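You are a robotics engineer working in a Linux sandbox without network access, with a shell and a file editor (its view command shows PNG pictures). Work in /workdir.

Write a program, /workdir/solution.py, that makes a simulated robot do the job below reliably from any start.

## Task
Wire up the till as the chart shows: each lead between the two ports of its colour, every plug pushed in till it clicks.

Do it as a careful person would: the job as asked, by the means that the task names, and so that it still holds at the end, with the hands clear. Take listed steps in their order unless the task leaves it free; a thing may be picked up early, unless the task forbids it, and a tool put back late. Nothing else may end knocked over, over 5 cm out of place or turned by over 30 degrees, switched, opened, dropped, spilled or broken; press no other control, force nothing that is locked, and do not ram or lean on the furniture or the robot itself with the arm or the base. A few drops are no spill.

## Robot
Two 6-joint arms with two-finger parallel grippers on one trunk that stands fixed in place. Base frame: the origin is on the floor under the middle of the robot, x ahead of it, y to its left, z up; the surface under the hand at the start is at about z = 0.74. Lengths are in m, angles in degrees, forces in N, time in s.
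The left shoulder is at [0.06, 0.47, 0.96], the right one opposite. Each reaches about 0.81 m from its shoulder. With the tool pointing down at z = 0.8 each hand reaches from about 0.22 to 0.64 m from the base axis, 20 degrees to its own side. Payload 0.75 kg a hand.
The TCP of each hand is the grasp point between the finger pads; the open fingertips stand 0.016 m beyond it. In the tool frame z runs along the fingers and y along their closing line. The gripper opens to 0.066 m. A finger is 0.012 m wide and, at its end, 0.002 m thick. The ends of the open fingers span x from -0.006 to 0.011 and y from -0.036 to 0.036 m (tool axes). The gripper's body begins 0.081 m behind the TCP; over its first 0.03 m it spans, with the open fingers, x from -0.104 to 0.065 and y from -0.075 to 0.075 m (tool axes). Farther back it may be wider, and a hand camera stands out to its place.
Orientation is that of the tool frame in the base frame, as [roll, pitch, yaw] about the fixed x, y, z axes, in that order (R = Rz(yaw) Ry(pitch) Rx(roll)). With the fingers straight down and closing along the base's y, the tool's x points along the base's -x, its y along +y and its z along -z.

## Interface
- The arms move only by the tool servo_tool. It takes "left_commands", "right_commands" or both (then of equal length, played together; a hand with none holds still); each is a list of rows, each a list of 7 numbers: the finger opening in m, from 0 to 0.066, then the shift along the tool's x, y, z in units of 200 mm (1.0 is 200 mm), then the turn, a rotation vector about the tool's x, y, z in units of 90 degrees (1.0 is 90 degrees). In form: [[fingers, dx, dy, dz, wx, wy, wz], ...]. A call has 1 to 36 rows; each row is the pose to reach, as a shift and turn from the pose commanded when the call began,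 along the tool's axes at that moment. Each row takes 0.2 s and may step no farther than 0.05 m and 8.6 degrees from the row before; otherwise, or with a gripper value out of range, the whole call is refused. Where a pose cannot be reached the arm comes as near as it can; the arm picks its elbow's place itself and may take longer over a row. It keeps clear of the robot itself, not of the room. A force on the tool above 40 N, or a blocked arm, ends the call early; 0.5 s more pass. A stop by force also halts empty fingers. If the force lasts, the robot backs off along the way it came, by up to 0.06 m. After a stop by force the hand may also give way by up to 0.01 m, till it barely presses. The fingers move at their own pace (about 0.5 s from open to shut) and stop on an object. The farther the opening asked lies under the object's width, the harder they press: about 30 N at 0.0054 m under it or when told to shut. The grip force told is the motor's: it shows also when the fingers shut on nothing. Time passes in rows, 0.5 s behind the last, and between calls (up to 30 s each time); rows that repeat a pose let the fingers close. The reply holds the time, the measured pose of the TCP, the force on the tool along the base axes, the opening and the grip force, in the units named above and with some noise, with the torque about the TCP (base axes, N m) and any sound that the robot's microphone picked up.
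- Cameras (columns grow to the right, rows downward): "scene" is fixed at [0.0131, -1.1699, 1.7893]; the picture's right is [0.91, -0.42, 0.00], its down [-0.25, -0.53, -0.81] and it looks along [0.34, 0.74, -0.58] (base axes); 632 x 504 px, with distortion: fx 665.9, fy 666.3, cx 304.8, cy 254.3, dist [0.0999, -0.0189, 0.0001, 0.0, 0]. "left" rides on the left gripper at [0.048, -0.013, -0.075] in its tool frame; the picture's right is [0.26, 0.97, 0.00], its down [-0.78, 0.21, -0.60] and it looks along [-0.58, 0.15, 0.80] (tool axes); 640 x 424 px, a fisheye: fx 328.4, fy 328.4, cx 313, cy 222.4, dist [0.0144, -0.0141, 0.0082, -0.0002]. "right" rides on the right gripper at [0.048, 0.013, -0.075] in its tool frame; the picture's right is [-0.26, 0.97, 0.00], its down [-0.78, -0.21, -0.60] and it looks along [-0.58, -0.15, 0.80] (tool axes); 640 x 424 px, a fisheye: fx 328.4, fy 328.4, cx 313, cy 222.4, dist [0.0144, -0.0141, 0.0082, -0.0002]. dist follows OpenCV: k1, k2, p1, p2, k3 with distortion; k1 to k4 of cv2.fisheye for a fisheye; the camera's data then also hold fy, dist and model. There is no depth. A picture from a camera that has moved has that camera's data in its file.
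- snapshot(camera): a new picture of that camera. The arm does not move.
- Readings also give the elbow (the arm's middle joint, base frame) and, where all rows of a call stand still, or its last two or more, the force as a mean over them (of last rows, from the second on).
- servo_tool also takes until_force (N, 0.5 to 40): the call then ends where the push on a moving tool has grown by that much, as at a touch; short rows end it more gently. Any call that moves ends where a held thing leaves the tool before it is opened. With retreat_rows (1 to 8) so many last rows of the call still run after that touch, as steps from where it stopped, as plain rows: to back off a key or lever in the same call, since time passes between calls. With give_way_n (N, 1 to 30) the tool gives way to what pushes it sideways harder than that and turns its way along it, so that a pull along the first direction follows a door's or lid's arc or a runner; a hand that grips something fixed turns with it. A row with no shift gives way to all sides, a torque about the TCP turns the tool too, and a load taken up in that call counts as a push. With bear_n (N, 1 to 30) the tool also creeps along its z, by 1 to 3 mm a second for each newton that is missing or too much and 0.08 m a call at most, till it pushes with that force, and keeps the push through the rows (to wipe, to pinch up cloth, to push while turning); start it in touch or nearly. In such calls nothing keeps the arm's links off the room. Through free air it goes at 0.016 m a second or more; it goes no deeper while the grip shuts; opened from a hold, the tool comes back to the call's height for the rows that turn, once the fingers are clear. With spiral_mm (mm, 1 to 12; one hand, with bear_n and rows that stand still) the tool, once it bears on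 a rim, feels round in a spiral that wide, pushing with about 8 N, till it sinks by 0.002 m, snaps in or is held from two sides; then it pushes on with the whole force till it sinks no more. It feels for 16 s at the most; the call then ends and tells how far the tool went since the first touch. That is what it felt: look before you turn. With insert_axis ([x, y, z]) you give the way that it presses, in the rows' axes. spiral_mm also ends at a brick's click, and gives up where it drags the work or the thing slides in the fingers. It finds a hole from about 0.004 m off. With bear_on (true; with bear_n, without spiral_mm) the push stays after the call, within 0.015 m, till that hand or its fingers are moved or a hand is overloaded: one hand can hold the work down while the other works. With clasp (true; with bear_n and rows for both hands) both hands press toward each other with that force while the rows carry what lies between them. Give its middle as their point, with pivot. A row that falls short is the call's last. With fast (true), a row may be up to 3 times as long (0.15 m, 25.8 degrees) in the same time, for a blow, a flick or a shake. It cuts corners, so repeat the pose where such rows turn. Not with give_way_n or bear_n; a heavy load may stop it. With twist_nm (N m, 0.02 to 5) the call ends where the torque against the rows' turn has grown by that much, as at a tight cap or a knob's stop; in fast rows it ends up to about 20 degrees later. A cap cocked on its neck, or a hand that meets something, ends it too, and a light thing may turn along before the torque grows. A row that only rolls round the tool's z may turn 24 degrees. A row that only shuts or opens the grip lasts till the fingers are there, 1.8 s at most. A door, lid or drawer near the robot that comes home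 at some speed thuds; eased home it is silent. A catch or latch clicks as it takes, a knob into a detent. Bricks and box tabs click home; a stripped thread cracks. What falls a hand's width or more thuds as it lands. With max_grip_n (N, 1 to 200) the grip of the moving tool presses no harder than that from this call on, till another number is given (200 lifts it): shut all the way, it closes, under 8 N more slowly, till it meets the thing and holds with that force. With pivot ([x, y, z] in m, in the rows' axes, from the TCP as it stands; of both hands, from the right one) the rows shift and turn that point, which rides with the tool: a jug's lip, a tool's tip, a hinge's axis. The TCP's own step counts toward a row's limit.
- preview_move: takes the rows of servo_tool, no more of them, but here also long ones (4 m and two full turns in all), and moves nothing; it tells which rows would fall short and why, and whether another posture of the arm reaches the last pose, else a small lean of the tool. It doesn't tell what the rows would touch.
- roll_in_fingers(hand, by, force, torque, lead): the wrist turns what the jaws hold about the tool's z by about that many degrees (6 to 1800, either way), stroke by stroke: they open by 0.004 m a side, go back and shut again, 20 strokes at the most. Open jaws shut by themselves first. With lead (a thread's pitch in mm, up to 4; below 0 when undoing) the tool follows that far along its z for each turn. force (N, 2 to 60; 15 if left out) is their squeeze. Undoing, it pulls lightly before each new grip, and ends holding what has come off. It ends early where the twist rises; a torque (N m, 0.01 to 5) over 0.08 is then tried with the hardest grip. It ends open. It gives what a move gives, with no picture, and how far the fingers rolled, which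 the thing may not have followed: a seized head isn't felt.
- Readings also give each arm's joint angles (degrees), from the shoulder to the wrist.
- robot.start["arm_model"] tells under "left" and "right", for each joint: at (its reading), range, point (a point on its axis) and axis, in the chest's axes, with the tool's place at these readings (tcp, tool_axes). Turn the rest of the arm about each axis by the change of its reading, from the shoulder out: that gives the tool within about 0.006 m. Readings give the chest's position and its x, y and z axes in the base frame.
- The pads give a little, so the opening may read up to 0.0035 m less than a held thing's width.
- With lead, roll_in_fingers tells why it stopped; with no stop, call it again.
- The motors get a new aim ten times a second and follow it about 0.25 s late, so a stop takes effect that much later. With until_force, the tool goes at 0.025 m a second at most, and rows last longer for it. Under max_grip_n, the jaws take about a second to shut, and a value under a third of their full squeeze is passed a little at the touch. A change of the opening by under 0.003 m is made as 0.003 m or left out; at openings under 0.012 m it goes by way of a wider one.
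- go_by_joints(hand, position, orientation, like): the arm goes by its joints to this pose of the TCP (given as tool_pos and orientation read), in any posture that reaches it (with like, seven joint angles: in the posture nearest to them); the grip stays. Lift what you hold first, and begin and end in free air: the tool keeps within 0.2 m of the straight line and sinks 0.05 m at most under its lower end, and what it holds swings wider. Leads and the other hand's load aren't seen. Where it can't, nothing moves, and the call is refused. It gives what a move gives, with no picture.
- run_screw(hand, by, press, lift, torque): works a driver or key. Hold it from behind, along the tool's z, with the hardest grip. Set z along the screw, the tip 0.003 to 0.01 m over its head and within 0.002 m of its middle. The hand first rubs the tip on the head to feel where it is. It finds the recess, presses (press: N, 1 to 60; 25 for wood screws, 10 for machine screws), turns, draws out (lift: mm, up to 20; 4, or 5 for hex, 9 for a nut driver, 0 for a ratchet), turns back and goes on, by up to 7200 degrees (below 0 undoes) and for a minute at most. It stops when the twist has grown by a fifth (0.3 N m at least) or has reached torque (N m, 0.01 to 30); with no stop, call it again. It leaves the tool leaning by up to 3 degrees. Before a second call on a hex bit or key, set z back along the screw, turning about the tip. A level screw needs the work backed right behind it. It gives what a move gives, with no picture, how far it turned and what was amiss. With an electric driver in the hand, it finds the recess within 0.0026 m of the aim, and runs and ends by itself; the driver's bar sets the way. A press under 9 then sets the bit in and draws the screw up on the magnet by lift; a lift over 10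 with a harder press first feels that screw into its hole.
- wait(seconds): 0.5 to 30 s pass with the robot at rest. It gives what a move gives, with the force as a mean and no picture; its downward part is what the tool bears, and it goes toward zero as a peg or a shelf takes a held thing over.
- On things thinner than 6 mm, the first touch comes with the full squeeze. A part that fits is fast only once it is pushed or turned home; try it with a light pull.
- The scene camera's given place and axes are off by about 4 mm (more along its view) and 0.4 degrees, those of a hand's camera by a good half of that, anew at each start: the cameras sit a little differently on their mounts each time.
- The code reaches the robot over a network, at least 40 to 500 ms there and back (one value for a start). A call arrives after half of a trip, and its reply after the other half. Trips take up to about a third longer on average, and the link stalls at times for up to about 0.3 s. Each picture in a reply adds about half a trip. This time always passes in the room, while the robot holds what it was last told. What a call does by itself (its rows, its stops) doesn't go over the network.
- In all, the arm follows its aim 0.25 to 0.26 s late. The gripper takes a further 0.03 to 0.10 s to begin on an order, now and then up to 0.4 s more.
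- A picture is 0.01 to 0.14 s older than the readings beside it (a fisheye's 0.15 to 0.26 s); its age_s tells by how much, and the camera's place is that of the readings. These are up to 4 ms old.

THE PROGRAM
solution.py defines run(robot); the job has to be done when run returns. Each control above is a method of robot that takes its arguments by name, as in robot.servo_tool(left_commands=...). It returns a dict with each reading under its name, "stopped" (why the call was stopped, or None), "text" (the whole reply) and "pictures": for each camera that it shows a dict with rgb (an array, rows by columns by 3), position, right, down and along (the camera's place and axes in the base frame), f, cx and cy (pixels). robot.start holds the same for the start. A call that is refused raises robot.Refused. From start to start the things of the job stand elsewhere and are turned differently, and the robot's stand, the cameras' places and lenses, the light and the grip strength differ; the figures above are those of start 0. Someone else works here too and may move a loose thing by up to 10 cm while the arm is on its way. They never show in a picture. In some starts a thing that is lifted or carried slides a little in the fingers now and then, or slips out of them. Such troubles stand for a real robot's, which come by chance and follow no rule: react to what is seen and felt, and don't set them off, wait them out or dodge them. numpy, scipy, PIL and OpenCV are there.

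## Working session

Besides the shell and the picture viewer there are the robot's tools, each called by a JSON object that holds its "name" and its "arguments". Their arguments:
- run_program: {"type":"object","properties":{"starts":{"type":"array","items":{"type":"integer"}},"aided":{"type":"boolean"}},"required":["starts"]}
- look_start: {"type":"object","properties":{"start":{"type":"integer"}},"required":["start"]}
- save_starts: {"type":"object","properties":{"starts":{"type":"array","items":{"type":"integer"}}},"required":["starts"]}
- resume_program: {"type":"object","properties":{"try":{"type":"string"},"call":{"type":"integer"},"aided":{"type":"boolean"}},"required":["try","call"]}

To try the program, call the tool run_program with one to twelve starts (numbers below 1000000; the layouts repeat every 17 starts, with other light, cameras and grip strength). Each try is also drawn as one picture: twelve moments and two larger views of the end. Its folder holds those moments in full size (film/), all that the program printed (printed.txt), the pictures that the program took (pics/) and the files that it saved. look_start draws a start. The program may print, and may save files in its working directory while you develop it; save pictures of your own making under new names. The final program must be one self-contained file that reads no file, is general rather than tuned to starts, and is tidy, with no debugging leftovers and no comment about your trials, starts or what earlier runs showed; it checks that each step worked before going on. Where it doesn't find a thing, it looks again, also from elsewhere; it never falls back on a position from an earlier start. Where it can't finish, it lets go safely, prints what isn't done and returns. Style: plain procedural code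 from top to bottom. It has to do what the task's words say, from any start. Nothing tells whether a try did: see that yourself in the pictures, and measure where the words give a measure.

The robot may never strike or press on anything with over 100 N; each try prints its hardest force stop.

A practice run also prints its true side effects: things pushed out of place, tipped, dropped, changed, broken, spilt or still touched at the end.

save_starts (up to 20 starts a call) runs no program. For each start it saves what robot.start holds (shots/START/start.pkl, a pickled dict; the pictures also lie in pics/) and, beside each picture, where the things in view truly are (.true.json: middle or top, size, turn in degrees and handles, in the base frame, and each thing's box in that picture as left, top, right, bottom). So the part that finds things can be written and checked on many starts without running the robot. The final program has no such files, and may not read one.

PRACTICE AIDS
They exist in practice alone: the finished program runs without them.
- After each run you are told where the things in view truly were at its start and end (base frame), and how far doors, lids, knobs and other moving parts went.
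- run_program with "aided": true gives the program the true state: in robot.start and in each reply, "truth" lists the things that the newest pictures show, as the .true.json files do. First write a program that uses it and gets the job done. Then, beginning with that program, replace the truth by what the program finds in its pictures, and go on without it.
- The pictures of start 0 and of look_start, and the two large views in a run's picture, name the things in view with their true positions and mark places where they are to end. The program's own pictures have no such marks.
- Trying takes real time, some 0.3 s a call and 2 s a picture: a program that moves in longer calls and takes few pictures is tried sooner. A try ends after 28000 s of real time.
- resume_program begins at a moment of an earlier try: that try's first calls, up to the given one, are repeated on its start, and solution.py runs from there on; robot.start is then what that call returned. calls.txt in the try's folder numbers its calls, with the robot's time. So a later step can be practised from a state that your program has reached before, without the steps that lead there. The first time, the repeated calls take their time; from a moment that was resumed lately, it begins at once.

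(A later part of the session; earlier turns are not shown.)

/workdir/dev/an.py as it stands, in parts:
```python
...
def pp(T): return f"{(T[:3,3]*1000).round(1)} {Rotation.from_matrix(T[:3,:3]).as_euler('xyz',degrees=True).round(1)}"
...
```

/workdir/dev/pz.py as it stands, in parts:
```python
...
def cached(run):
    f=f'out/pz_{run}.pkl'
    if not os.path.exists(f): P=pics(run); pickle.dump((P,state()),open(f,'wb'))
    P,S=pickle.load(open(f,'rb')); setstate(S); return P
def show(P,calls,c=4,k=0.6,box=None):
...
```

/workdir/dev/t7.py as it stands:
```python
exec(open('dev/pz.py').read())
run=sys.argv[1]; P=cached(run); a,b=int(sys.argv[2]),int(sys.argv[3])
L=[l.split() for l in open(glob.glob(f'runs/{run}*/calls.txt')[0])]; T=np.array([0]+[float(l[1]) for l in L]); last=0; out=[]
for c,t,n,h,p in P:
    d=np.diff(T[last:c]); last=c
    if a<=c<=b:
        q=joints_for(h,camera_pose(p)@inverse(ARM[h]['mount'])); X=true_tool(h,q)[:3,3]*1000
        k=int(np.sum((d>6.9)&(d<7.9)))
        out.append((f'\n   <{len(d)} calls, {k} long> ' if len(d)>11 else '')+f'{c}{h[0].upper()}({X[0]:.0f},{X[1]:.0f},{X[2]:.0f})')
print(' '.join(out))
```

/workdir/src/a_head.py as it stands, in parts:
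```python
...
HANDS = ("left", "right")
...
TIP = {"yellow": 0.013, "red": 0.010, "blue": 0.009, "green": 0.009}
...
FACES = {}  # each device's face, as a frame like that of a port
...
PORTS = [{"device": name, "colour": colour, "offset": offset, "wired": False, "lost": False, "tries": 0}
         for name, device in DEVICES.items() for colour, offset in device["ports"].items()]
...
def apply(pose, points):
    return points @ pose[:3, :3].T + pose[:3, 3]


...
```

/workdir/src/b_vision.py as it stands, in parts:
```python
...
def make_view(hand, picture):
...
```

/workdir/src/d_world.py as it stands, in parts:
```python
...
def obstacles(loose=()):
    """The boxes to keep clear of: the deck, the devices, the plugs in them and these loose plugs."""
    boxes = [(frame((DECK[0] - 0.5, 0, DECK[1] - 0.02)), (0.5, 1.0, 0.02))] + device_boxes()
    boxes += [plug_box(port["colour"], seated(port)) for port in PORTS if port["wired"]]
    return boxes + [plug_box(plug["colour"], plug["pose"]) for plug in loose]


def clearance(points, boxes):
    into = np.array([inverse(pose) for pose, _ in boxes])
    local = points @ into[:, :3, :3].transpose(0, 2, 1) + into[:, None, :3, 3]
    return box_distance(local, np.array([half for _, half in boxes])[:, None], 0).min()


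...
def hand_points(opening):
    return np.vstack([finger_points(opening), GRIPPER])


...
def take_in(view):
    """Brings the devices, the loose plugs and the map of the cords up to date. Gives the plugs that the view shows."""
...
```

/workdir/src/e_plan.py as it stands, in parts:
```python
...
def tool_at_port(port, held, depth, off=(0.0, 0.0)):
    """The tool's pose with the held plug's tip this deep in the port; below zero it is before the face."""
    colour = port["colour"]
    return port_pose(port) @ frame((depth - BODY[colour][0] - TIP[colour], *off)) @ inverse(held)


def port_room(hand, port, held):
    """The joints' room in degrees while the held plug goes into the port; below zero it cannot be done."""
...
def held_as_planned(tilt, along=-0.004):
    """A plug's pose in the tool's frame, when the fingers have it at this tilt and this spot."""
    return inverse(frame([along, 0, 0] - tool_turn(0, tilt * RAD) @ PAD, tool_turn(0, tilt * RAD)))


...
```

```bash
cd /workdir && cmp solution.py out/solution_096.py && time python dev/t7.py 098_start358 0 900
```

```text
True
printer [496.4 -12.7 785.3] [0. 0. 0.]
till [ 507.4 -237.4  785.3] [0.  0.  2.2]
cash drawer [458.3 210.  785.3] [0.  0.  4.8]
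scale [ 498.4 -489.9  785.3] [0. 0. 0.]
3R(283,-30,953) 5R(313,-10,882) 7R(336,26,928) 9R(334,-280,930) 11R(313,-275,881) 13R(286,-250,956) 16L(284,24,956) 18L(310,19,881) 20L(334,-26,930) 22L(332,274,932) 24L(313,279,880) 26L(284,246,961) 29R(444,-239,822) 31R(459,-226,780) 35R(464,-216,760) 37R(465,-215,813) 40R(429,-436,806) 42R(440,-429,800) 
   <24 calls, 8 long> 67R(454,-430,853) 69R(409,-240,820) 71R(311,-280,879) 73R(382,-270,825) 75R(391,-257,776) 79R(393,-254,757) 81R(389,-254,810) 84R(441,-310,801) 86R(456,-309,799) 
   <22 calls, 6 long> 109R(481,-307,861) 111R(265,-164,823) 113R(249,-140,778) 117R(244,-127,761) 119R(242,-126,815) 128R(285,-82,757) 130R(283,-86,807) 133R(426,-62,797) 135R(439,-60,798) 
   <20 calls, 3 long> 156R(443,-63,847) 158R(284,-164,823) 160R(329,-139,897) 163L(334,96,813) 165L(331,69,776) 170L(330,56,759) 172L(332,57,812) 175L(415,-13,802) 177L(432,-12,800) 
   <20 calls, 4 long> 198L(439,-13,855) 201R(311,-121,820) 204R(338,-122,776) 209R(338,-125,759) 211R(339,-124,816) 215R(425,-171,803) 217R(443,-169,800) 
   <21 calls, 5 long> 239R(427,-170,804) 241R(442,-169,801) 
   <23 calls, 7 long> 265R(451,-169,851) 267R(271,10,821) 269R(270,1,823) 271R(264,-11,782) 276R(261,-18,759) 278R(261,-16,815) 281R(436,-240,801) 283R(449,-239,799) 
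   <19 calls, 2 long> 303R(474,-239,862) 306L(381,-27,817) 308L(391,-47,779) 314L(393,-24,765) 316L(394,-22,815) 322L(338,61,827) 324L(337,65,825) 326L(347,53,768) 332L(341,75,778) 334L(334,83,813) 343L(348,-51,811) 345L(308,-51,820) 348L(357,-45,781) 355L(314,-11,765) 357L(313,-14,819) 364L(380,22,826) 366L(357,113,826) 368L(375,107,777) 375L(383,101,759) 377L(382,100,811) 380L(388,119,802) 382L(403,124,800) 
   <21 calls, 3 long> 404L(420,122,856) 406L(335,17,823) 409L(353,22,777) 416L(370,16,762) 418L(369,15,812) 425L(314,161,798) 427L(339,152,823) 429L(361,162,780) 433L(368,166,759) 435L(368,166,813) 438L(415,35,795) 448L(297,89,810) 450L(375,36,881) 452L(331,112,825) 454L(339,120,780) 458L(343,125,759) 460L(344,124,816) 467L(313,133,818) 469L(323,141,826) 471L(328,153,781) 475L(332,157,759) 477L(331,157,812) 484L(315,168,818) 486L(325,183,825) 488L(329,194,780) 492L(334,198,759) 494L(336,196,813) 502L(355,168,817) 504L(356,181,827) 506L(365,188,782) 510L(369,194,759) 512L(370,194,812) 519L(352,209,815) 521L(354,215,826) 523L(362,223,781) 527L(365,229,759) 529L(366,229,815) 536L(315,211,817) 538L(321,218,825) 540L(328,226,781) 544L(330,233,759) 546L(332,233,811) 555L(315,255,818) 557L(314,254,826) 559L(322,263,780) 564L(326,268,759) 566L(326,267,813) 575L(360,258,821) 577L(347,252,826) 579L(359,261,781) 584L(362,264,759) 586L(363,264,811) 593L(339,301,824) 595L(331,273,827) 597L(337,280,779) 602L(343,285,759) 604L(343,286,812) 611L(296,311,821) 613L(293,271,828) 615L(300,283,780) 620L(302,288,759) 622L(302,289,811) 629L(282,264,822) 631L(281,258,826) 633L(287,269,780) 639L(289,275,759) 641L(290,276,813) 648L(281,223,821) 650L(278,220,826) 652L(283,231,781) 658L(288,237,759) 660L(288,238,811) 667L(282,182,822) 669L(283,185,827) 671L(288,197,780) 675L(292,202,758) 677L(292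,202,812) 685L(280,141,820) 687L(286,155,827) 689L(288,166,782) 693L(291,173,759) 695L(292,174,811) 702L(378,317,820) 704L(330,141,899) 706L(352,264,828) 708L(361,274,780) 712L(366,277,759) 714L(366,277,811) 721L(277,108,824) 723L(291,132,828) 725L(289,145,780) 729L(292,152,758) 731L(291,152,812) 738L(316,134,817) 740L(324,145,826) 742L(328,156,781) 746L(332,162,759) 748L(331,162,813) 755L(311,170,815) 757L(319,181,828) 759L(322,192,781) 763L(328,197,759) 765L(329,196,812) 772L(279,60,821) 774L(289,104,824) 776L(286,115,779) 780L(287,121,758) 782L(286,121,812) 789L(352,174,819) 791L(354,179,825) 793L(363,188,780) 799L(367,194,759) 801L(368,194,813) 808L(351,212,815) 810L(350,217,825) 812L(356,225,781) 816L(362,231,759) 818L(362,231,811) 826L(317,219,818) 828L(318,222,826) 830L(327,230,782) 834L(329,236,759) 836L(329,237,812) 843L(316,263,820)
real	0m26.444s
user	0m26.643s
sys	0m0.391s
```

```bash
cd /workdir && python - <<'E'
exec(open('dev/pz.py').read())
P=cached('098_start358')
show(P,[303,308,314,316,326,332,334,348,355,357,380,404,416,418,435,438,448,450,458,460],c=4,k=0.6)
E
grep -n "def ports_in_reach" -B2 -A25 solution.py; grep -n "def find_again" -A30 solution.py; grep -n "def check_port" -A25 solution.py
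```

```text
1742-
1743-
1744:def ports_in_reach(hand):
1745-    """The ports that the held plug can go into, held as it is."""
1746-    load = ARM[hand]["load"]
1747-    if not load["firm"] or load["on_side"] or bite(hand) < -0.002 or load["pose"][0, 0] > -0.55 or load["pose"][2, 0] < 0.05:
1748-        return []
1749-    return [port for port in ports_for(load) if port_room(hand, port, load["pose"]) > -1]
1750-
1751-
1752-def held_tip(hand):
1753-    """Where the held plug's tip is in the tool's frame."""
1754-    load = ARM[hand]["load"]
1755-    return apply(load["pose"], np.array([BODY[load["colour"]][0] + TIP[load["colour"]], 0, 0]))
1756-
1757-
1758-def tip_in_port(hand, port):
1759-    return apply(inverse(port_pose(port)) @ true_tool(hand), held_tip(hand))
1760-
1761-
1762-def line_up(robot, hand, port, off):
1763-    """Brings the plug up before the port, measuring both anew on the way. False if it has to be taken anew."""
1764-    load = ARM[hand]["load"]
1765-    tight = spare_cord(load["colour"], seated(port) @ frame((-0.07, 0, 0))) < 0
1766-    depths = (-0.043, -0.032, -0.024) if tight else (-0.062, -0.042, -0.026)
1767-    travel(robot, hand, tool_at_port(port, load["pose"], depths[0], off + [0, 0.008]))
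1768-    for depth, above in zip(depths[1:], (0.004, 0.002)):
1769-        go_straight(robot, hand, tool_at_port(port, load["pose"], depth, off + [0, above]), step=0.008)
1427:def find_again(robot, port):
1428-    """Looks at a device from before it, and then from the posts, till its port shows."""
1429-    hand, places = posts_before(port_pose(port))
1430-    for place in places:
1431-        take_in(view_from(robot, hand, place))
1432-        if not port["lost"]:
1433-            return
1434-    port["lost"] = False
1435-    raise RuntimeError(f"the {port['colour']} port of the {port['device']} was not found again")
1436-
1437-
1438-def inspect(robot):
1439-    """Looks at every port with the fingers wide open, so that a plug that has come out again is noticed."""
1440-    HEARD.clear()
1441-    for port in PORTS:
1442-        hand, places = posts_before(port_pose(port))
1443-        ARM[hand]["opening"] = 0.066
1444-        take_in(view_from(robot, hand, places[0]))
1445-
1446-
1447-def sight(robot, hand, plug, swerve):
1448-    """The plug as a new picture shows it, if it has not moved far or turned by more than so many degrees."""
1449-    view, colour = look(robot, hand), plug["colour"]
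1450-    near = [p for p in take_in(view) if p["colour"] == colour and gap(p["pose"], plug["pose"]) < 0.02]
1451-    seen = [p for p in near if p["pose"][:3, 0] @ plug["pose"][:3, 0] >= np.cos(swerve * RAD)]
1452-    if seen:
1453-        return min(seen, key=lambda p: gap(p["pose"], plug["pose"]))
1454-    pose, rim = fit(view, colour, plug_rim, plug["pose"], (0.003, 0.003, 0.003, 3, 3, 3), (10, 7, 4, 3, 2, 1.5))
1455-    filled = plug_look(view, colour, pose)[0]
1456-    if filled > 0.55 and rim + 0.04 * filled > 0.067:
1457-        return dict(plug, pose=pose)
1517:def check_port(view, port):
1518-    """Measures where the port is, by the part of its rim that neither the fingers nor the held plug cut off.
1519-    False if the picture does not show it near its place."""
1520-    colour, fits = port["colour"], []
1521-    camera = inverse(true_tool(view["hand"], view["joints"]) @ ARM[view["hand"]]["load"]["pose"]) @ view["camera"]
1522-    hidden = plug_rim(colour, camera[:3, 3], view["edges"][colour][0] @ camera[:3, :3].T)[0] < 0.0012
1523-    view = without(view, colour, hidden | (np.minimum(off_finger(view, colour, 1), off_finger(view, colour, -1)) < MARGIN))
1524-    for x, y in itertools.product(sorted(range(-3, 5), key=abs), sorted(range(-4, 5), key=abs)):
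1525-        guess = port_pose(port) @ frame((0.006 * x, 0.004 * y, 0))
1526-        pose, rim = fit(view, colour, plate_rim, guess, (0.005, 0.005, 0.001, 0.3, 0.3, 1))
1527-        fits.append((pose, rim - 0.5 * max(0, gap(pose, port_pose(port)) - 0.008)))
1528-        if fits[0][1] > 0.06:
1529-            break
1530-    pose, rim = max(fits, key=lambda f: f[1])
1531-    if rim > 0.035:
1532-        sight_line = (pose - view["camera"])[:3, 3]
1533-        note_port(port, shifted(pose, 0.5 * sight_line * (PORT_Z - pose[2, 3]) / min(sight_line[2], -0.04)))
1534-    return rim > 0.035
1535-
1536-
1537-def near_cords(mask):
1538-    """The middle lines of what is as thick in a picture as a cord at the fingertips."""
1539-    thick = ndimage.distance_transform_edt(mask)
1540-    return (thick > 5.5) & (thick > ndimage.maximum_filter(thick, 3) - 0.6) & (ndimage.maximum_filter(thick, 25) < 11)
1541-
1542-
```

View /workdir/out/a.png

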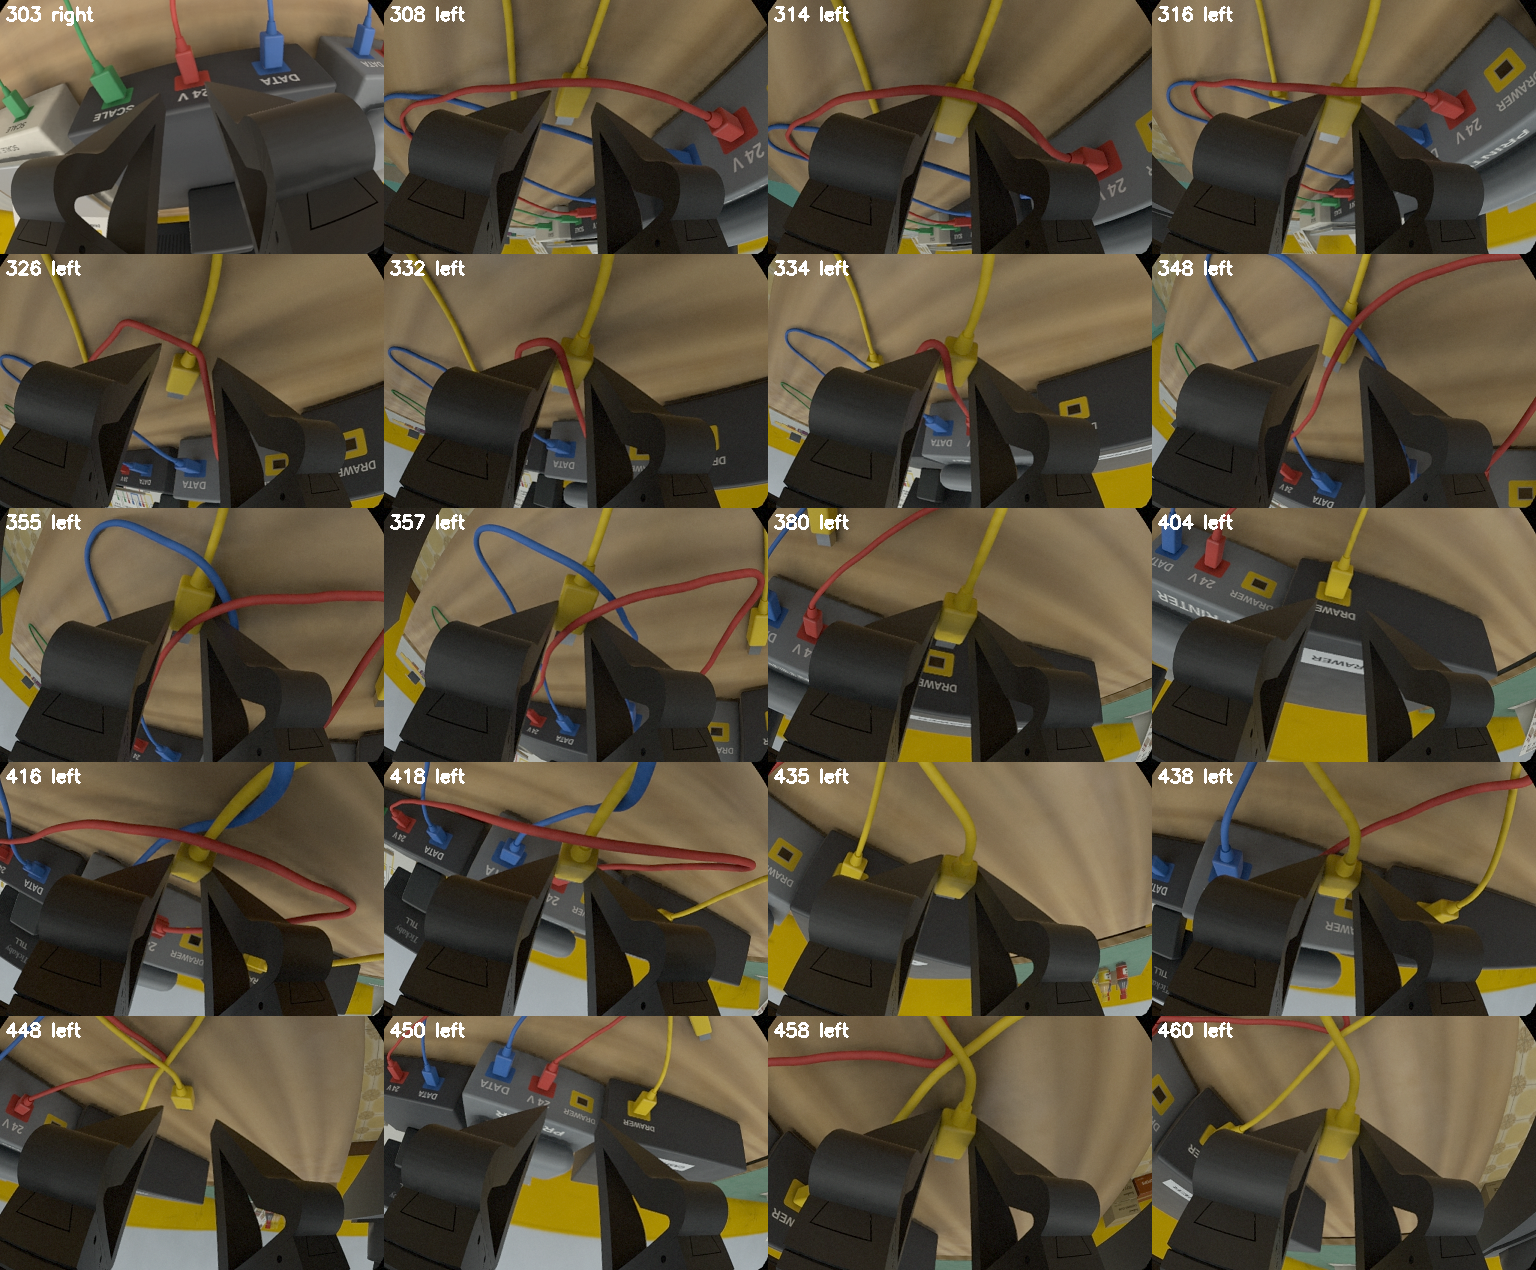

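```bash
cd /workdir && grep -n "^def " solution.py | sed -n 60,200p | tr '\n' ' ' | cut -c1-7000; echo; for f in port_room ports_for tool_at_port note_port device_boxes clearance hand_points bite check_load choose_grip; do awk "/^def $f\\(/{p=1;print;next} p&&/^(def |# ---)/{exit} p" solution.py; done
```

```text
695:def go_straight(robot, hand, *poses, step=0.02): 700:def step_aim(robot, hand, step, rows=3): 704:def nudge(robot, hand, pose): 713:def ease_off(robot, hand): 719:def set_down(robot, hand, pose): 733:def set_fingers(robot, hand, opening): 738:def look(robot, hand): 744:def port_pose(port): 748:def note_port(port, pose): 752:def empty_ports(colour): 756:def seated(port): 761:def plug_box(colour, pose): 766:def device_boxes(): 771:def obstacles(loose=()): 778:def clearance(points, boxes): 784:def finger_points(opening, count=None): 789:def hand_points(opening): 793:def other_hand(hand): 797:def arm_room(hand, points): 803:def hand_room(hand, pose, points, boxes): 809:def spare_cord(colour, pose): 815:def cells_of(points): 820:def on_open_table(view, plug): 828:def is_gone(view, plug): 835:def track_ports(view): 848:def map_cords(view, bodies): 871:def drop_snags(view): 881:def take_in(view): 901:def place_devices(marks, views): 931:def find_edge(views): 941:def lies_left(pose, other): 946:def find_snags(views): 965:def post(hand, x, y, z, yaw, tilt): 970:def route_margin(hand, path): 979:def route_strain(hand, path): 984:def travel(robot, hand, goal): 1007:def draw_back(robot, hand, distance): 1017:def take_turn(robot, hand): 1027:def tool_at_port(port, held, depth, off=(0.0, 0.0)): 1033:def port_room(hand, port, held): 1042:def held_as_planned(tilt, along=-0.004): 1047:def grip_opening(plug, grip): 1052:def grasp_pose(plug, grip): 1063:def cord_trouble(colour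, pose, opening, spare): 1073:def grip_trouble(plug, grip): 1090:def likeness(plug, grip, missed_pose, missed_grip): 1097:def port_cost(plug, port): 1110:def ports_for(load): 1117:def tilts_to_take(hand, colour): 1122:def choose_grip(plug, hands=HANDS): 1155:def cord_cells(colour): 1161:def cord_stretches(colour, end): 1174:def cord_end(colour): 1183:def hangs(colour): 1188:def along_cord(colour, end, stretches): 1196:def choose_stretch(colour, hands): 1211:def has_room(hand, pose, points, boxes): 1215:def choose_haul(hand, port, pose): 1230:def choose_pull(hand, stretch, pose, along): 1252:def tool_at_rest(colour, held, spot, roll): 1260:def choose_rest(hand): 1306:def choose_regrip(hand): 1334:def choose_meeting(giver): 1354:def choose_take(taker, plug, taken): 1367:def choose_hold(hand): 1384:def view_from(robot, hand, place): 1390:def survey(robot): 1405:def search(robot, colour): 1415:def forget(plug): 1419:def posts_before(pose): 1427:def find_again(robot, port): 1438:def inspect(robot): 1447:def sight(robot, hand, plug, swerve): 1463:def sight_in_air(view, colour, guess): 1476:def squared(held, on_side): 1482:def without(view, colour, doubtful): 1487:def off_finger(view, colour, side): 1494:def check_load(view): 1517:def check_port(view, port): 1537:def near_cords(mask): 1543:def caught_cord(low, high): 1552:def by_body(hand): 1560:def judge_load(view): 1571:def slide_out(robot, hand, plug): 1585:def lift(robot, plug, grip, run_in=0.012): 1615:def hand_over(robot, giver): 1643:def pick(robot, plug, grip): 1671:def let_go(robot, hand, opening): 1682:def lower_load(robot, hand, rest): 1687:def lay_down(robot, hand): 1699:def regrip(robot, rest, grip): 1713:def fetch(robot, colour): 1739:def bite(hand): 1744:def ports_in_reach(hand): 1752:def held_tip(hand): 1758:def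 tip_in_port(hand, port): 1762:def line_up(robot, hand, port, off): 1780:def creep(robot, hand, port, shift): 1792:def touch(robot, hand, port, off): 1806:def clicked(): 1812:def press(robot, hand, port, wiggle, rises, spare=0.0, way=0.022): 1836:def press_home(robot, hand, port): 1859:def pull_out(robot, hand, port): 1872:def hopeless(port): 1877:def plug_in(robot, hand, port): 1906:def deliver(robot, hand): 1927:def urgency(plug): 1933:def next_plug(robot, rounds): 1952:def empty_hands(robot): 1969:def wire_up(robot): 1988:def run(robot): 

def port_room(hand, port, held):
    """The joints' room in degrees while the held plug goes into the port; below zero it cannot be done."""
    home = tool_at_port(port, held, TIP[port["colour"]])
    if clearance(apply(home, hand_points(0.03)), obstacles()) < 0.003:
        return -1.0
    before, inside, beyond = (joint_room(readings_for(hand, tool_at_port(port, held, depth))) for depth in (-0.05, 0.015, 0.025))
    return min(before, inside, max(beyond, 0.1))


def ports_for(load):
    """The empty ports that a held plug may go to; the one it is meant for comes first."""
    if load["port"] and SNAGS[load["colour"]]:
        return [load["port"]]
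    return sorted(empty_ports(load["colour"]), key=lambda port: port is not load["port"])


def tool_at_port(port, held, depth, off=(0.0, 0.0)):
    """The tool's pose with the held plug's tip this deep in the port; below zero it is before the face."""
    colour = port["colour"]
    return port_pose(port) @ frame((depth - BODY[colour][0] - TIP[colour], *off)) @ inverse(held)


def note_port(port, pose):
    FACES[port["device"]] = frame(pose[:3, 3], rot_z(heading(pose))) @ frame((0, -port["offset"], 0))


def device_boxes():
    return [(face @ frame(((front + back) / 2, 0, top - 0.2 - PORT_Z)), ((back - front) / 2, half, 0.2))
            for name, face in FACES.items() for front, back, half, top in DEVICES[name]["boxes"]]


def clearance(points, boxes):
    into = np.array([inverse(pose) for pose, _ in boxes])
    local = points @ into[:, :3, :3].transpose(0, 2, 1) + into[:, None, :3, 3]
    return box_distance(local, np.array([half for _, half in boxes])[:, None], 0).min()


def hand_points(opening):
    return np.vstack([finger_points(opening), GRIPPER])


def bite(hand):
    """How far (m) the fingertips reach below the middle of the held plug."""
    return -apply(inverse(ARM[hand]["load"]["pose"]), finger_points(0, 4))[:, 2].min()


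def check_load(view):
    """Measures how the held plug sits in the fingers. False if the picture does not show that clearly."""
    arm = ARM[view["hand"]]
    load, tool, fits = arm["load"], true_tool(view["hand"], view["joints"]), []
    colour, near = load["colour"], np.sign(arm["mount"][1, 3])
    if arm["width"] < 0.014:
        view = without(view, colour, off_finger(view, colour, near) < MARGIN)
    spread = np.array([0.003, 0.002, 0.003, 0.5, 5, 0.5])[[0, 2, 1, 3, 5, 4] if load["on_side"] else range(6)]
    for pitch, x, z in itertools.product((0, -12, 12, -25, 25, -40, 40), (0, -0.004, 0.004), (0, 0.004, -0.004)):
        slid = frame(PAD + [x, 0, z], rot_y(pitch * RAD)) @ frame(-PAD) @ squared(load["pose"], load["on_side"])
        pose, rim = fit(view, colour, plug_rim, tool @ slid, spread)
        body, boot, _ = plug_look(view, colour, pose)
        fits.append((rim + 0.03 * body + 0.02 * boot, pose))
        if fits[0][0] > 0.095:
            break
    merit, pose = max(fits, key=lambda f: f[0])
    held = inverse(tool) @ pose
    clear = merit > np.interp(held[2, 0], (0.45, 0.65), (0.075, 0.062))  # a steep grip shows the plug from behind, with less rim
    if clear:
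        load["pose"] = held
    return clear


def choose_grip(plug, hands=HANDS):
    """The best grip for a plug: one that takes it to a port, best without a regrip, or to the other hand if it is on edge,
    or else one to lay it somewhere better."""
    leans, alongs, grips = (0, 10, -10, 20, -20, 30, -30), (-0.004, -0.009, 0.003, 0.009, BY_BOOT), []
    if "only cord" in plug:
        leans, alongs = leans[:3], alongs[-1:]
    for hand in hands:
        passes = plug["on_side"] and tilts_to_take(other_hand(hand), plug["colour"])
        for tilt, lean, spare in itertools.product((35, 30, 25, 20) if passes else (), (0, -10, 10, -20 * SIDE[hand]), (0.014, 0.008)):
            grips.append({"hand": hand, "tilt": tilt, "lean": lean, "reverse": False, "along": BY_CORD, "spare": spare,
                          "port": None, "cost": 0.05 * (35 - tilt) + 0.07 * abs(lean) + 0.5 * (spare < 0.01)})
        ways = [(port_cost(plug, port) + 0.12 * max(0, 8 - room) + 0.02 * abs(tilt - 25), tilt, port)
                for tilt, port in itertools.product(range(15, 46, 5), empty_ports(plug["colour"]))
                for room in [port_room(hand, port, held_as_planned(tilt))] if room > 0 and not plug["on_side"]]
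        for tilt in (25, 20, 30, 15, 35, 10, 40, 45, 0, -10, -20):
            way_cost, port = min(((cost + (other != tilt) * (1.5 + 0.02 * abs(tilt - other)), port) for cost, other, port in ways),
                                 key=lambda way: way[0], default=(0, None))
            for lean, reverse, along, spare in itertools.product(leans, (False, True), alongs, (0.014, 0.008)):
                direct = port is not None and abs(lean) <= 20 and not reverse and abs(along + 0.003) < 0.007
                cost = way_cost if direct else 4 + 0.02 * abs(tilt - (0 if plug["on_side"] else 15))
                cost += 0.07 * abs(lean) + 1.5 * reverse + 70 * abs(along + 0.004) + 0.5 * ((spare < 0.01) != (abs(lean) > 15))
                grips.append({"hand": hand, "tilt": tilt, "lean": lean, "reverse": reverse, "along": along, "spare": spare,
                              "port": port if direct else None, "cost": cost})
    best = None
    for grip in sorted(grips, key=lambda grip: grip["cost"]):
        if best and grip["cost"] >= best["cost"]:
            break
        grip["cost"] += grip_trouble(plug, grip)
        if grip["cost"] < (best["cost"] if best else np.inf):
            best = grip
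    return best
```

```bash
cd /workdir; for f in obstacles track_ports take_in map_cords cord_trouble grip_trouble lift pick judge_load lay_down lower_load choose_rest travel route_strain spare_cord; do awk "/^def $f\\(/{p=1;print;next} p&&/^(def |# ---)/{exit} p" solution.py; done | grep -v '^$'
```

```text
def obstacles(loose=()):
    """The boxes to keep clear of: the deck, the devices, the plugs in them and these loose plugs."""
    boxes = [(frame((DECK[0] - 0.5, 0, DECK[1] - 0.02)), (0.5, 1.0, 0.02))] + device_boxes()
    boxes += [plug_box(port["colour"], seated(port)) for port in PORTS if port["wired"]]
    return boxes + [plug_box(plug["colour"], plug["pose"]) for plug in loose]
def track_ports(view):
    """Moves a device whose empty port shows away from its place, and notes a port that has lost its plug."""
    for colour in COLOURS:
        for pose in find_ports(view, colour):
            port = min((p for p in PORTS if p["colour"] == colour), key=lambda p: gap(port_pose(p), pose) + 0.05 * p["wired"])
            off, far = gap(port_pose(port), pose), gap(pose, view["camera"])
            if far < 0.3 and off < (0.06 if port["wired"] else 0.12):
                port["wired"] = False
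                if off > 0.03 or port["lost"]:
                    note_port(port, pose)
                    port["lost"] = far > 0.26
def take_in(view):
    """Brings the devices, the loose plugs and the map of the cords up to date. Gives the plugs that the view shows."""
    track_ports(view)
    shown, bodies = [], np.zeros((len(COLOURS), *view["wood"].shape), bool)
    for colour, body in zip(COLOURS, bodies):
        seen = [plug for plug in find_plugs(view, colour) if on_open_table(view, plug)]
        seen.sort(key=lambda plug: -plug["merit"])
        known = [plug for plug in LOOSE[colour] if not is_gone(view, plug)]
        LOOSE[colour] = []
        for plug in [plug for plug in seen if gap(plug["pose"], view["camera"]) < 0.31] + known + seen:
            apart = all(gap(plug["pose"], other["pose"]) > 0.013 for other in LOOSE[colour])
            if apart and len(LOOSE[colour]) < len(empty_ports(colour)):
                LOOSE[colour].append(plug)
                body |= ndimage.binary_dilation(plug_look(view, colour, plug["pose"])[2], iterations=4)
        shown += seen
    map_cords(view, bodies)
    drop_snags(view)
    return shown
def map_cords(view, bodies):
    """Brings the map of the cords up to date. The bodies tell, colour by colour, where the picture shows loose plugs."""
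    eye, into = view["camera"][:3, 3], inverse(view["camera"])
    flat, near = to_pixels(view["lens"], apply(into, GRID)), np.linalg.norm(GRID - eye, axis=-1) < 0.31
    mapped = to_pixels(view["lens"], apply(into, GRID + RISES))
    CORDS[near & (sample(view["wood"] | bodies.any(axis=0), mapped) > 0.5)] = 0
    for number, (colour, body) in enumerate(zip(COLOURS, bodies), 1):
        raised = raised_cord(view, colour)
        plates = [apply(port_pose(port), np.array([-out, 0, 0])) for port in PORTS if port["colour"] == colour
                  for out in (0, 0.012, 0.024)[:3 if port["wired"] else 1]]
        aside = np.linalg.norm(np.cross(unit(raised - eye)[:, None], np.array(plates) - eye), axis=-1).min(axis=1) > 0.019
        raised = raised[aside & (sample(body, to_pixels(view["lens"], apply(into, raised))) < 0.5)]
        aloft = np.zeros(body.shape, np.uint8)
        for pixel in to_pixels(view["lens"], apply(into, raised)):
            cv2.circle(aloft, np.int32(pixel).tolist(), 10, 1, -1)
        CORDS[(CORDS == number) & (sample(aloft, mapped) > 0.5)] = 0
        lying = near & (sample(view["mask"][colour] & ~body & (aloft == 0), flat) > 0.5)
        CORDS[lying], RISES[lying] = number, 0
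        for shift in itertools.product((-0.001, 0.001), (-0.001, 0.001), [0]):
            cells = cells_of(raised + shift)
            CORDS[cells], RISES[cells] = number, (raised - GRID[cells]) * [0, 0, 1]
def cord_trouble(colour, pose, opening, spare):
    """How much cord the fingertips meet on their way to this pose and as they shut. The lead's own counts less where it lies flat."""
    cells = np.nonzero(CORDS)
    rises, local = RISES[cells][:, 2], apply(inverse(pose), GRID[cells] + RISES[cells])
    off = box_distance(np.c_[local[:, 0] - PAD[0], abs(local[:, 1]) - opening / 2 + spare / 4 - 0.002], (0.009, spare / 4 + 0.001), 0)
    met = np.clip(1 - off / (0.0003 + 0.15 * rises), 0, 1)
    own = (CORDS[cells] == COLOURS.index(colour) + 1) & (rises == 0)
    return min(5, 0.55 * met[own].sum()) + min(9, met[~own].sum())
def grip_trouble(plug, grip):
    """What speaks against a grip where the plug lies: little room for the joints, or things under the fingers."""
    pose, opening = grasp_pose(plug, grip), grip_opening(plug, grip)
    room = min(joint_room(readings_for(grip["hand"], backed(pose, back))) for back in (0, 0.07))
    if room < 0:
        return np.inf
    points = np.vstack([hand_points(opening) - [0, 0, back] for back in (0, 0.015, 0.035, 0.07)])
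    fixed = hand_room(grip["hand"], pose, points, obstacles())
    if fixed < 0.003 or apply(pose, GRIPPER)[:, 2].min() < TABLE_Z + 0.008:
        return np.inf
    others = [plug_box(p["colour"], p["pose"]) for plugs in LOOSE.values() for p in plugs if gap(p["pose"], plug["pose"]) > 0.008]
    others += [(seated(port) @ frame((-0.04, 0, -0.003)), (0.015, 0.004, 0.005)) for port in PORTS if port["wired"]]
    loose = clearance(apply(pose, points), others) if others else 1.0
    return (0.12 * max(0, 8 - room) + 150 * max(0, 0.01 - fixed) + 1200 * max(0, 0.003 - loose)
            + cord_trouble(plug["colour"], pose, opening, grip["spare"]) + sum(2.5 * likeness(plug, grip, *miss) for miss in MISSES))
def lift(robot, plug, grip, run_in=0.012):
    """Shuts the fingers on a plug or a cord and lifts it.
    What has the wrong width, does not show as the plug or may have another lead pinched in with it is left on the table."""
    hand, pose = grip["hand"], grasp_pose(plug, grip)
    arm, by_cord = ARM[hand], grip["along"] == BY_CORD or "only cord" in plug
    widths = CORD_WIDTHS if by_cord else (0.003 if grip["along"] == BY_BOOT else 0.007, 2 * BODY[plug["colour"]][1] + 0.005)
    go_straight(robot, hand, backed(pose, run_in), backed(pose, 0.004), step=0.006)
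    set_down(robot, hand, pose)
    set_fingers(robot, hand, 0.0)
    if widths[0] < arm["width"] < widths[1]:
        held = inverse(true_tool(hand)) @ plug["pose"]
        arm["load"] = {"colour": plug["colour"], "on_side": plug["on_side"], "port": grip["port"], "firm": False,
                       "pose": shifted(held, (0, -held[1, 3], 0)) if grip["along"] == BY_CORD else squared(held, plug["on_side"])}
        pose, low = slide_out(robot, hand, plug), look(robot, hand)
        points, boxes = hand_points(arm["width"]), obstacles()
        rises = [shifted(backed(pose, back), (0, 0, 0.055 + back * pose[2, 2])) for back in (0, 0.03, 0.06)]
        go_straight(robot, hand, max(rises, key=lambda rise: min(0.005, *(hand_room(hand, stop, points, boxes)
                                                                           for stop in between(pose, rise, 0.015, 1)))))
        high = look(robot, hand)
        if arm["width"] < CORD_WIDTHS[0]:
            arm["load"] = None
            raise RuntimeError(f"the {plug['colour']} lead slipped out of the fingers")
        arm["load"]["tangled"] = caught_cord(low, high)
        if (by_cord or judge_load(high)) and not arm["load"]["tangled"] or grip["along"] > BY_BOOT and any(by_body(hand)):
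            return
        go_straight(robot, hand, shifted(pose, (0, 0, 0.004)), step=0.012)
    let_go(robot, hand, max(arm["width"] + 0.008, grip_opening(plug, grip)))
    raise RuntimeError(f"the fingers did not shut on the {plug['colour']} lead alone")
def pick(robot, plug, grip):
    """Takes the plug off the table. Gives the hand that then has it; that arm's load tells how it is held."""
    hand, colour = grip["hand"], plug["colour"]
    arm = ARM[hand]
    MISSES.append((plug["pose"], grip))
    take_turn(robot, hand)
    arm["opening"] = PEEK
    travel(robot, hand, backed(grasp_pose(plug, grip), 0.07))
    plug = sight(robot, hand, plug, 180)
    planned = MISSES.pop()[1]
    grip = choose_grip(plug, [hand])
    MISSES.append((plug["pose"], grip or planned))
    if grip is None or grip["cost"] > planned["cost"] + 5:
        raise RuntimeError(f"the {hand} hand cannot take the {colour} plug well")
    arm["opening"] = grip_opening(plug, grip)
    if abs(frame_twist(inverse(true_tool(hand)) @ backed(grasp_pose(plug, grip), 0.07)) / np.repeat([0.015, 0.2], 3)).max() > 1:
        travel(robot, hand, backed(grasp_pose(plug, grip), 0.07))
    go_straight(robot, hand, backed(grasp_pose(plug, grip), 0.022))
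    if grip["along"] != BY_CORD:
        plug = sight(robot, hand, plug, 20)
    lift(robot, plug, grip)
    forget(plug)
    if grip["along"] == BY_CORD:
        hand = hand_over(robot, hand)
    MISSES.pop()
    return hand
def judge_load(view):
    """Notes how the plug sits in the fingers, and whether they hold it firmly and alone. False if it does not show there."""
    load = ARM[view["hand"]]["load"]
    flat, edgewise = by_body(view["hand"])
    if flat or edgewise:
        load["on_side"], load["pose"] = not flat, squared(load["pose"], not flat)
    shows = check_load(view)
    load["firm"] = shows and (flat or edgewise) and not load["tangled"]
    return shows
def lay_down(robot, hand):
    """Lays the held plug on the table, where it is easy to take to its port."""
    arm = ARM[hand]
    take_turn(robot, hand)
    rest = choose_rest(hand)
    travel(robot, hand, shifted(rest, (0, 0, 0.045)))
    try:
        lower_load(robot, hand, rest)
    finally:
        let_go(robot, hand, max(arm["width"], 2 * BODY[arm["load"]["colour"]][1]) + 0.012)
def lower_load(robot, hand, rest):
    go_straight(robot, hand, shifted(rest, (0, 0, 0.005)), step=0.012)
    set_down(robot, hand, shifted(rest, (0, 0, 0.001)))
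def choose_rest(hand):
    """Where to lay the held plug so that a hand can take it on toward a port: the tool's pose there.
    A plug on edge is tipped over, by turns to one side and to the other. A lead that is loose at both ends
    is moved little, as it could slide off the table."""
    load = ARM[hand]["load"]
    colour, on_side, held = load["colour"], load["on_side"], load["pose"]
    adrift, earlier = len(empty_ports(colour)) == 2, [rest for laid, rest in RESTS if laid == colour]
    ports = [load["port"]] if load["port"] else empty_ports(colour)
    takers = [(h, grip) for p in ports for h in HANDS for grip in map(held_as_planned, (15, 25, 35)) if port_room(h, p, grip) > 3]
    if on_side and (not adrift or len(earlier) > 3):
        takers = [(h, held_as_planned(25, BY_CORD)) for h in HANDS if tilts_to_take(other_hand(h), colour)] or takers
    others = [p for plugs in LOOSE.values() for p in plugs]
    boxes, points, here = obstacles(others), hand_points(0.035), true_tool(hand) @ held
    own = (CORDS == COLOURS.index(colour) + 1) & (not adrift)
    space = ndimage.distance_transform_edt((CORDS == 0) | own) * CELL
    edge, yaws, spots = TABLE["edge"], np.r_[-135, -90, -60:61:20, 90, 135, 180] * RAD, []
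    for x, y, yaw in itertools.product(np.arange(max(0.27, edge + 0.06), 0.48, 0.02), np.arange(-0.4, 0.36, 0.02), yaws):
        plug = lying_plug(colour, x, y, yaw, False)
        axis = apply(plug, np.array([[a, 0, 0] for a in (-0.04, -0.02, 0, 0.02)]))
        cost = 100 * max(0, 0.035 - space[cells_of(axis)].min()) + 4 * gap(plug, here) + 15 * max(0, edge + 0.13 - x)
        cost += 0.5 * np.arccos(np.clip(plug[:3, 0] @ here[:3, 0], -1, 1)) + 80 * max(0, 0.04 - spare_cord(colour, plug))
        cost += 4 * (abs(yaw) > 65 * RAD) + 1.5 * sum(gap(plug, rest) < 0.035 for rest in earlier)
        cost += adrift * (8 * gap(plug, here) + 30 * max(0, edge - x + LOOP * np.cos(yaw)))
        spots.append((cost, (x, y, yaw), plug, axis))
    over = 48 * RAD * (-1) ** len(earlier)
    rolls, best = [(over, 0), (-over, 1), (0, 3)] if on_side else [(0, 0)], (np.inf, None)
    for cost, spot, plug, axis in sorted(spots, key=lambda s: s[0]):
        if cost >= best[0]:
            break
        cost += 80 * max(0, 0.045 - clearance(axis, boxes)) + 60 * max(0, 0.07 - clearance(axis, device_boxes()))
        if cost >= best[0]:
            continue
        rooms = [min(min(joint_room(readings_for(h, pose)), 700 * clearance(apply(pose, GRIPPER), boxes))
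                     for swerve in (-0.6, 0.6) for pose in [plug @ frame(turn=rot_z(swerve)) @ inverse(grip)]) for h, grip in takers]
        cost += 0.3 * max(1, len(earlier) - 1) * np.clip(12 - max(rooms, default=0), 0, 20)
        for roll, more in rolls:
            pose = tool_at_rest(colour, held, spot, roll + on_side * np.sign(here[2, 1]) * np.pi / 2)
            visits = [pose, backed(pose, 0.03), backed(pose, 0.07), shifted(pose, (0, 0, 0.025)), shifted(pose, (0, 0, 0.05))]
            if cost + more < best[0] and all(has_room(hand, visit, points, boxes) for visit in visits):
                best = (cost + more, pose)
    if best[1] is None:
        raise RuntimeError(f"there is no place to lay the {colour} plug")
    RESTS.append((colour, best[1] @ held))
    return best[1]
def travel(robot, hand, goal):
    """Goes through free air by the lowest route that keeps clear of things and does not draw a held lead tight.
    An empty hand that has far to go rises first, clear of cords that stand up."""
    first, last = ARM[hand]["joints"], readings_for(hand, goal)
    enough = min(0.025, route_margin(hand, [first, last])) - 0.003
    allowed = route_strain(hand, [first, last]) + 0.005
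    low = 0 if ARM[hand]["load"] or gap(true_tool(hand), goal) < 0.08 else 3
    routes = []
    for turns, (inward, up) in itertools.product(([first, last], [(first + last) / 2]), DETOURS[low:] + DETOURS[:low]):
        vias = [true_tool(hand, q) for q in turns if up]
        vias = [shifted(via, (inward * (0.31 - via[0, 3]), 0, np.clip(0.82 + up - via[2, 3], 0, up))) for via in vias]
        stops = [first] + [readings_for(hand, via) for via in vias] + [last]
        path = [q for a, b in zip(stops, stops[1:]) for q in swing(a, b)]
        margin, cramp = route_margin(hand, path), max(0, *(-3 - joint_room(q) for q in stops[1:]))
        routes.append((max(0, enough - margin) + 0.3 * max(0, route_strain(hand, path) - allowed) + 0.002 * cramp, margin, path))
        if routes[-1][0] == 0:
            break
    routes = [route for route in routes if route[1] >= min(0, enough)]
    if not routes:
        raise RuntimeError(f"the {hand} arm has no free route")
    follow(robot, hand, min(routes, key=lambda route: route[0])[2])
def route_strain(hand, path):
    load = ARM[hand]["load"]
    return max(0, *(-spare_cord(load["colour"], true_tool(hand, q) @ load["pose"]) for q in path)) if load else 0.0
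def spare_cord(colour, pose):
    """How much farther (m) a plug at this pose may go from where its cord is held fast; below zero it draws the cord tight."""
    tethers = SNAGS[colour] + [(port_pose(port)[:3, 3], 0.33) for port in PORTS if port["colour"] == colour and port["wired"]]
    return min([1.0] + [free - np.linalg.norm(apply(pose, CORD_END) - spot) for spot, free in tethers])
```

```bash
cd /workdir && cat > dev/t100.py <<'E'
exec(open('dev/pz.py').read())
P=cached('098_start358')
for p in PORTS: p['wired']=not(p['device']=='printer' and p['colour']=='yellow')
port=[p for p in PORTS if not p['wired']][0]
port['lost']=True
for c,t,n,h,p in P:
    if c in (450,452,454,467,469,704):
        take_in(make_view(h,p)); print(c,pp(FACES['printer']),pp(FACES['cash drawer']))
for hand in HANDS:
  for tilt in range(5,56,5):
    held=held_as_planned(tilt); home=tool_at_port(port,held,TIP['yellow'])
    obs=obstacles()
    row=[]
    for op in (0.03,0.024,0.017):
        cl=[clearance(apply(home,hand_points(op)),[b]) for b in obs]
        k=np.argsort(cl)[:3]; row.append(' '.join(f'{i}:{cl[i]*1000:.1f}' for i in k))
    print(hand,tilt,round(port_room(hand,port,held),1),' | '.join(row))
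for i,b in enumerate(obs): print(i,pp(b[0]),b[1])
E
python dev/t100.py
```

```text
450 [470.4   9.3 784.9] [  0.    0.  -12.4] [458.3 210.  785.3] [0.  0.  4.8]
452 [470.4   9.3 784.9] [  0.    0.  -12.4] [458.3 210.  785.3] [0.  0.  4.8]
454 [470.4   9.3 784.9] [  0.    0.  -12.4] [458.3 210.  785.3] [0.  0.  4.8]
467 [470.4   9.3 784.9] [  0.    0.  -12.4] [458.3 210.  785.3] [0.  0.  4.8]
469 [470.4   9.3 784.9] [  0.    0.  -12.4] [458.3 210.  785.3] [0.  0.  4.8]
704 [470.4   9.3 784.9] [  0.    0.  -12.4] [458.3 210.  785.3] [0.  0.  4.8]
left 5 -1.0 5:-6.2 1:0.1 8:20.3 | 5:-5.0 1:0.1 8:23.0 | 5:-1.7 1:0.1 2:24.8
left 10 -1.0 5:-5.6 1:3.7 8:19.7 | 5:-5.6 1:3.7 8:22.3 | 5:-2.7 1:3.7 8:25.4
left 15 -1.0 5:-4.0 1:7.5 8:18.9 | 5:-3.2 1:7.5 8:21.6 | 5:-2.1 1:7.5 8:24.8
left 20 -1.0 5:-4.5 1:11.2 8:18.1 | 5:-1.7 1:11.2 8:20.9 | 5:-1.7 1:11.2 8:24.2
left 25 -1.0 5:-5.4 1:12.8 8:17.5 | 5:-2.6 1:12.8 8:20.3 | 5:-1.1 1:12.8 8:23.7
left 30 -1.0 5:-2.9 1:12.7 8:16.9 | 5:-2.1 1:12.7 8:19.9 | 5:-0.9 1:12.7 8:23.1
left 35 -1.0 5:-0.9 1:12.6 7:16.3 | 5:-0.0 1:12.6 7:18.1 | 5:1.9 1:12.6 7:20.6
left 40 -1.0 5:0.4 1:12.6 7:13.4 | 5:2.1 1:12.6 7:15.5 | 5:4.0 1:12.6 7:18.1
left 45 -1.0 5:1.1 7:10.8 1:12.6 | 5:3.4 1:12.6 7:13.0 | 5:5.5 1:12.6 7:15.0
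left 50 -1.0 5:2.5 7:8.7 1:12.7 | 5:4.1 7:10.2 1:12.7 | 5:7.2 1:12.7 7:12.7
left 55 9.5 5:3.7 7:7.1 1:12.9 | 5:5.1 7:8.9 1:12.9 | 5:7.8 7:11.7 1:12.9
right 5 -1.0 5:-6.2 1:0.1 8:20.3 | 5:-5.0 1:0.1 8:23.0 | 5:-1.7 1:0.1 2:24.8
right 10 -1.0 5:-5.6 1:3.7 8:19.7 | 5:-5.6 1:3.7 8:22.3 | 5:-2.7 1:3.7 8:25.4
right 15 -1.0 5:-4.0 1:7.5 8:18.9 | 5:-3.2 1:7.5 8:21.6 | 5:-2.1 1:7.5 8:24.8
right 20 -1.0 5:-4.5 1:11.2 8:18.1 | 5:-1.7 1:11.2 8:20.9 | 5:-1.7 1:11.2 8:24.2
right 25 -1.0 5:-5.4 1:12.8 8:17.5 | 5:-2.6 1:12.8 8:20.3 | 5:-1.1 1:12.8 8:23.7
right 30 -1.0 5:-2.9 1:12.7 8:16.9 | 5:-2.1 1:12.7 8:19.9 | 5:-0.9 1:12.7 8:23.1
right 35 -1.0 5:-0.9 1:12.6 7:16.3 | 5:-0.0 1:12.6 7:18.1 | 5:1.9 1:12.6 7:20.6
right 40 -1.0 5:0.4 1:12.6 7:13.4 | 5:2.1 1:12.6 7:15.5 | 5:4.0 1:12.6 7:18.1
right 45 -1.0 5:1.1 7:10.8 1:12.6 | 5:3.4 1:12.6 7:13.0 | 5:5.5 1:12.6 7:15.0
right 50 -1.0 5:2.5 7:8.7 1:12.7 | 5:4.1 7:10.2 1:12.7 | 5:7.2 1:12.7 7:12.7
right 55 -16.9 5:3.7 7:7.1 1:12.9 | 5:5.1 7:8.9 1:12.9 | 5:7.8 7:11.7 1:12.9
0 [-326.    0.  818.] [0. 0. 0.] (0.5, 1.0, 0.02)
1 [558.3 -10.  624.6] [  0.    0.  -12.4] (0.09, 0.08, 0.2)
2 [559.3 -10.2 664.6] [  0.    0.  -12.4] (0.059, 0.066, 0.2)
3 [ 607.3 -233.5  622. ] [0.  0.  2.2] (0.1, 0.12, 0.2)
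4 [ 664.8 -231.3  800. ] [0.  0.  2.2] (0.0425, 0.12, 0.2)
5 [600.3 221.9 630. ] [0.  0.  4.8] (0.1425, 0.125, 0.2)
6 [ 598.4 -489.9  636. ] [0. 0. 0.] (0.1, 0.105, 0.2)
7 [451.9 124.2 785.3] [0.  0.  4.8] (0.0265, 0.0085, 0.0065)
8 [455.8  12.6 784.9] [  0.    0.  -12.4] (0.025, 0.0065, 0.0065)
9 [444.6 -36.2 784.9] [  0.    0.  -12.4] (0.0245, 0.0085, 0.0065)
10 [ 489.2 -168.   785.3] [0.  0.  2.2] (0.0245, 0.0085, 0.0065)
11 [ 492.4 -237.9  785.3] [0.  0.  2.2] (0.025, 0.0065, 0.0065)
12 [ 494.6 -307.9  785.3] [0.  0.  2.2] (0.0245, 0.0105, 0.0065)
13 [ 482.9 -434.9  785.3] [0. 0. 0.] (0.0245, 0.0105, 0.0065)
```

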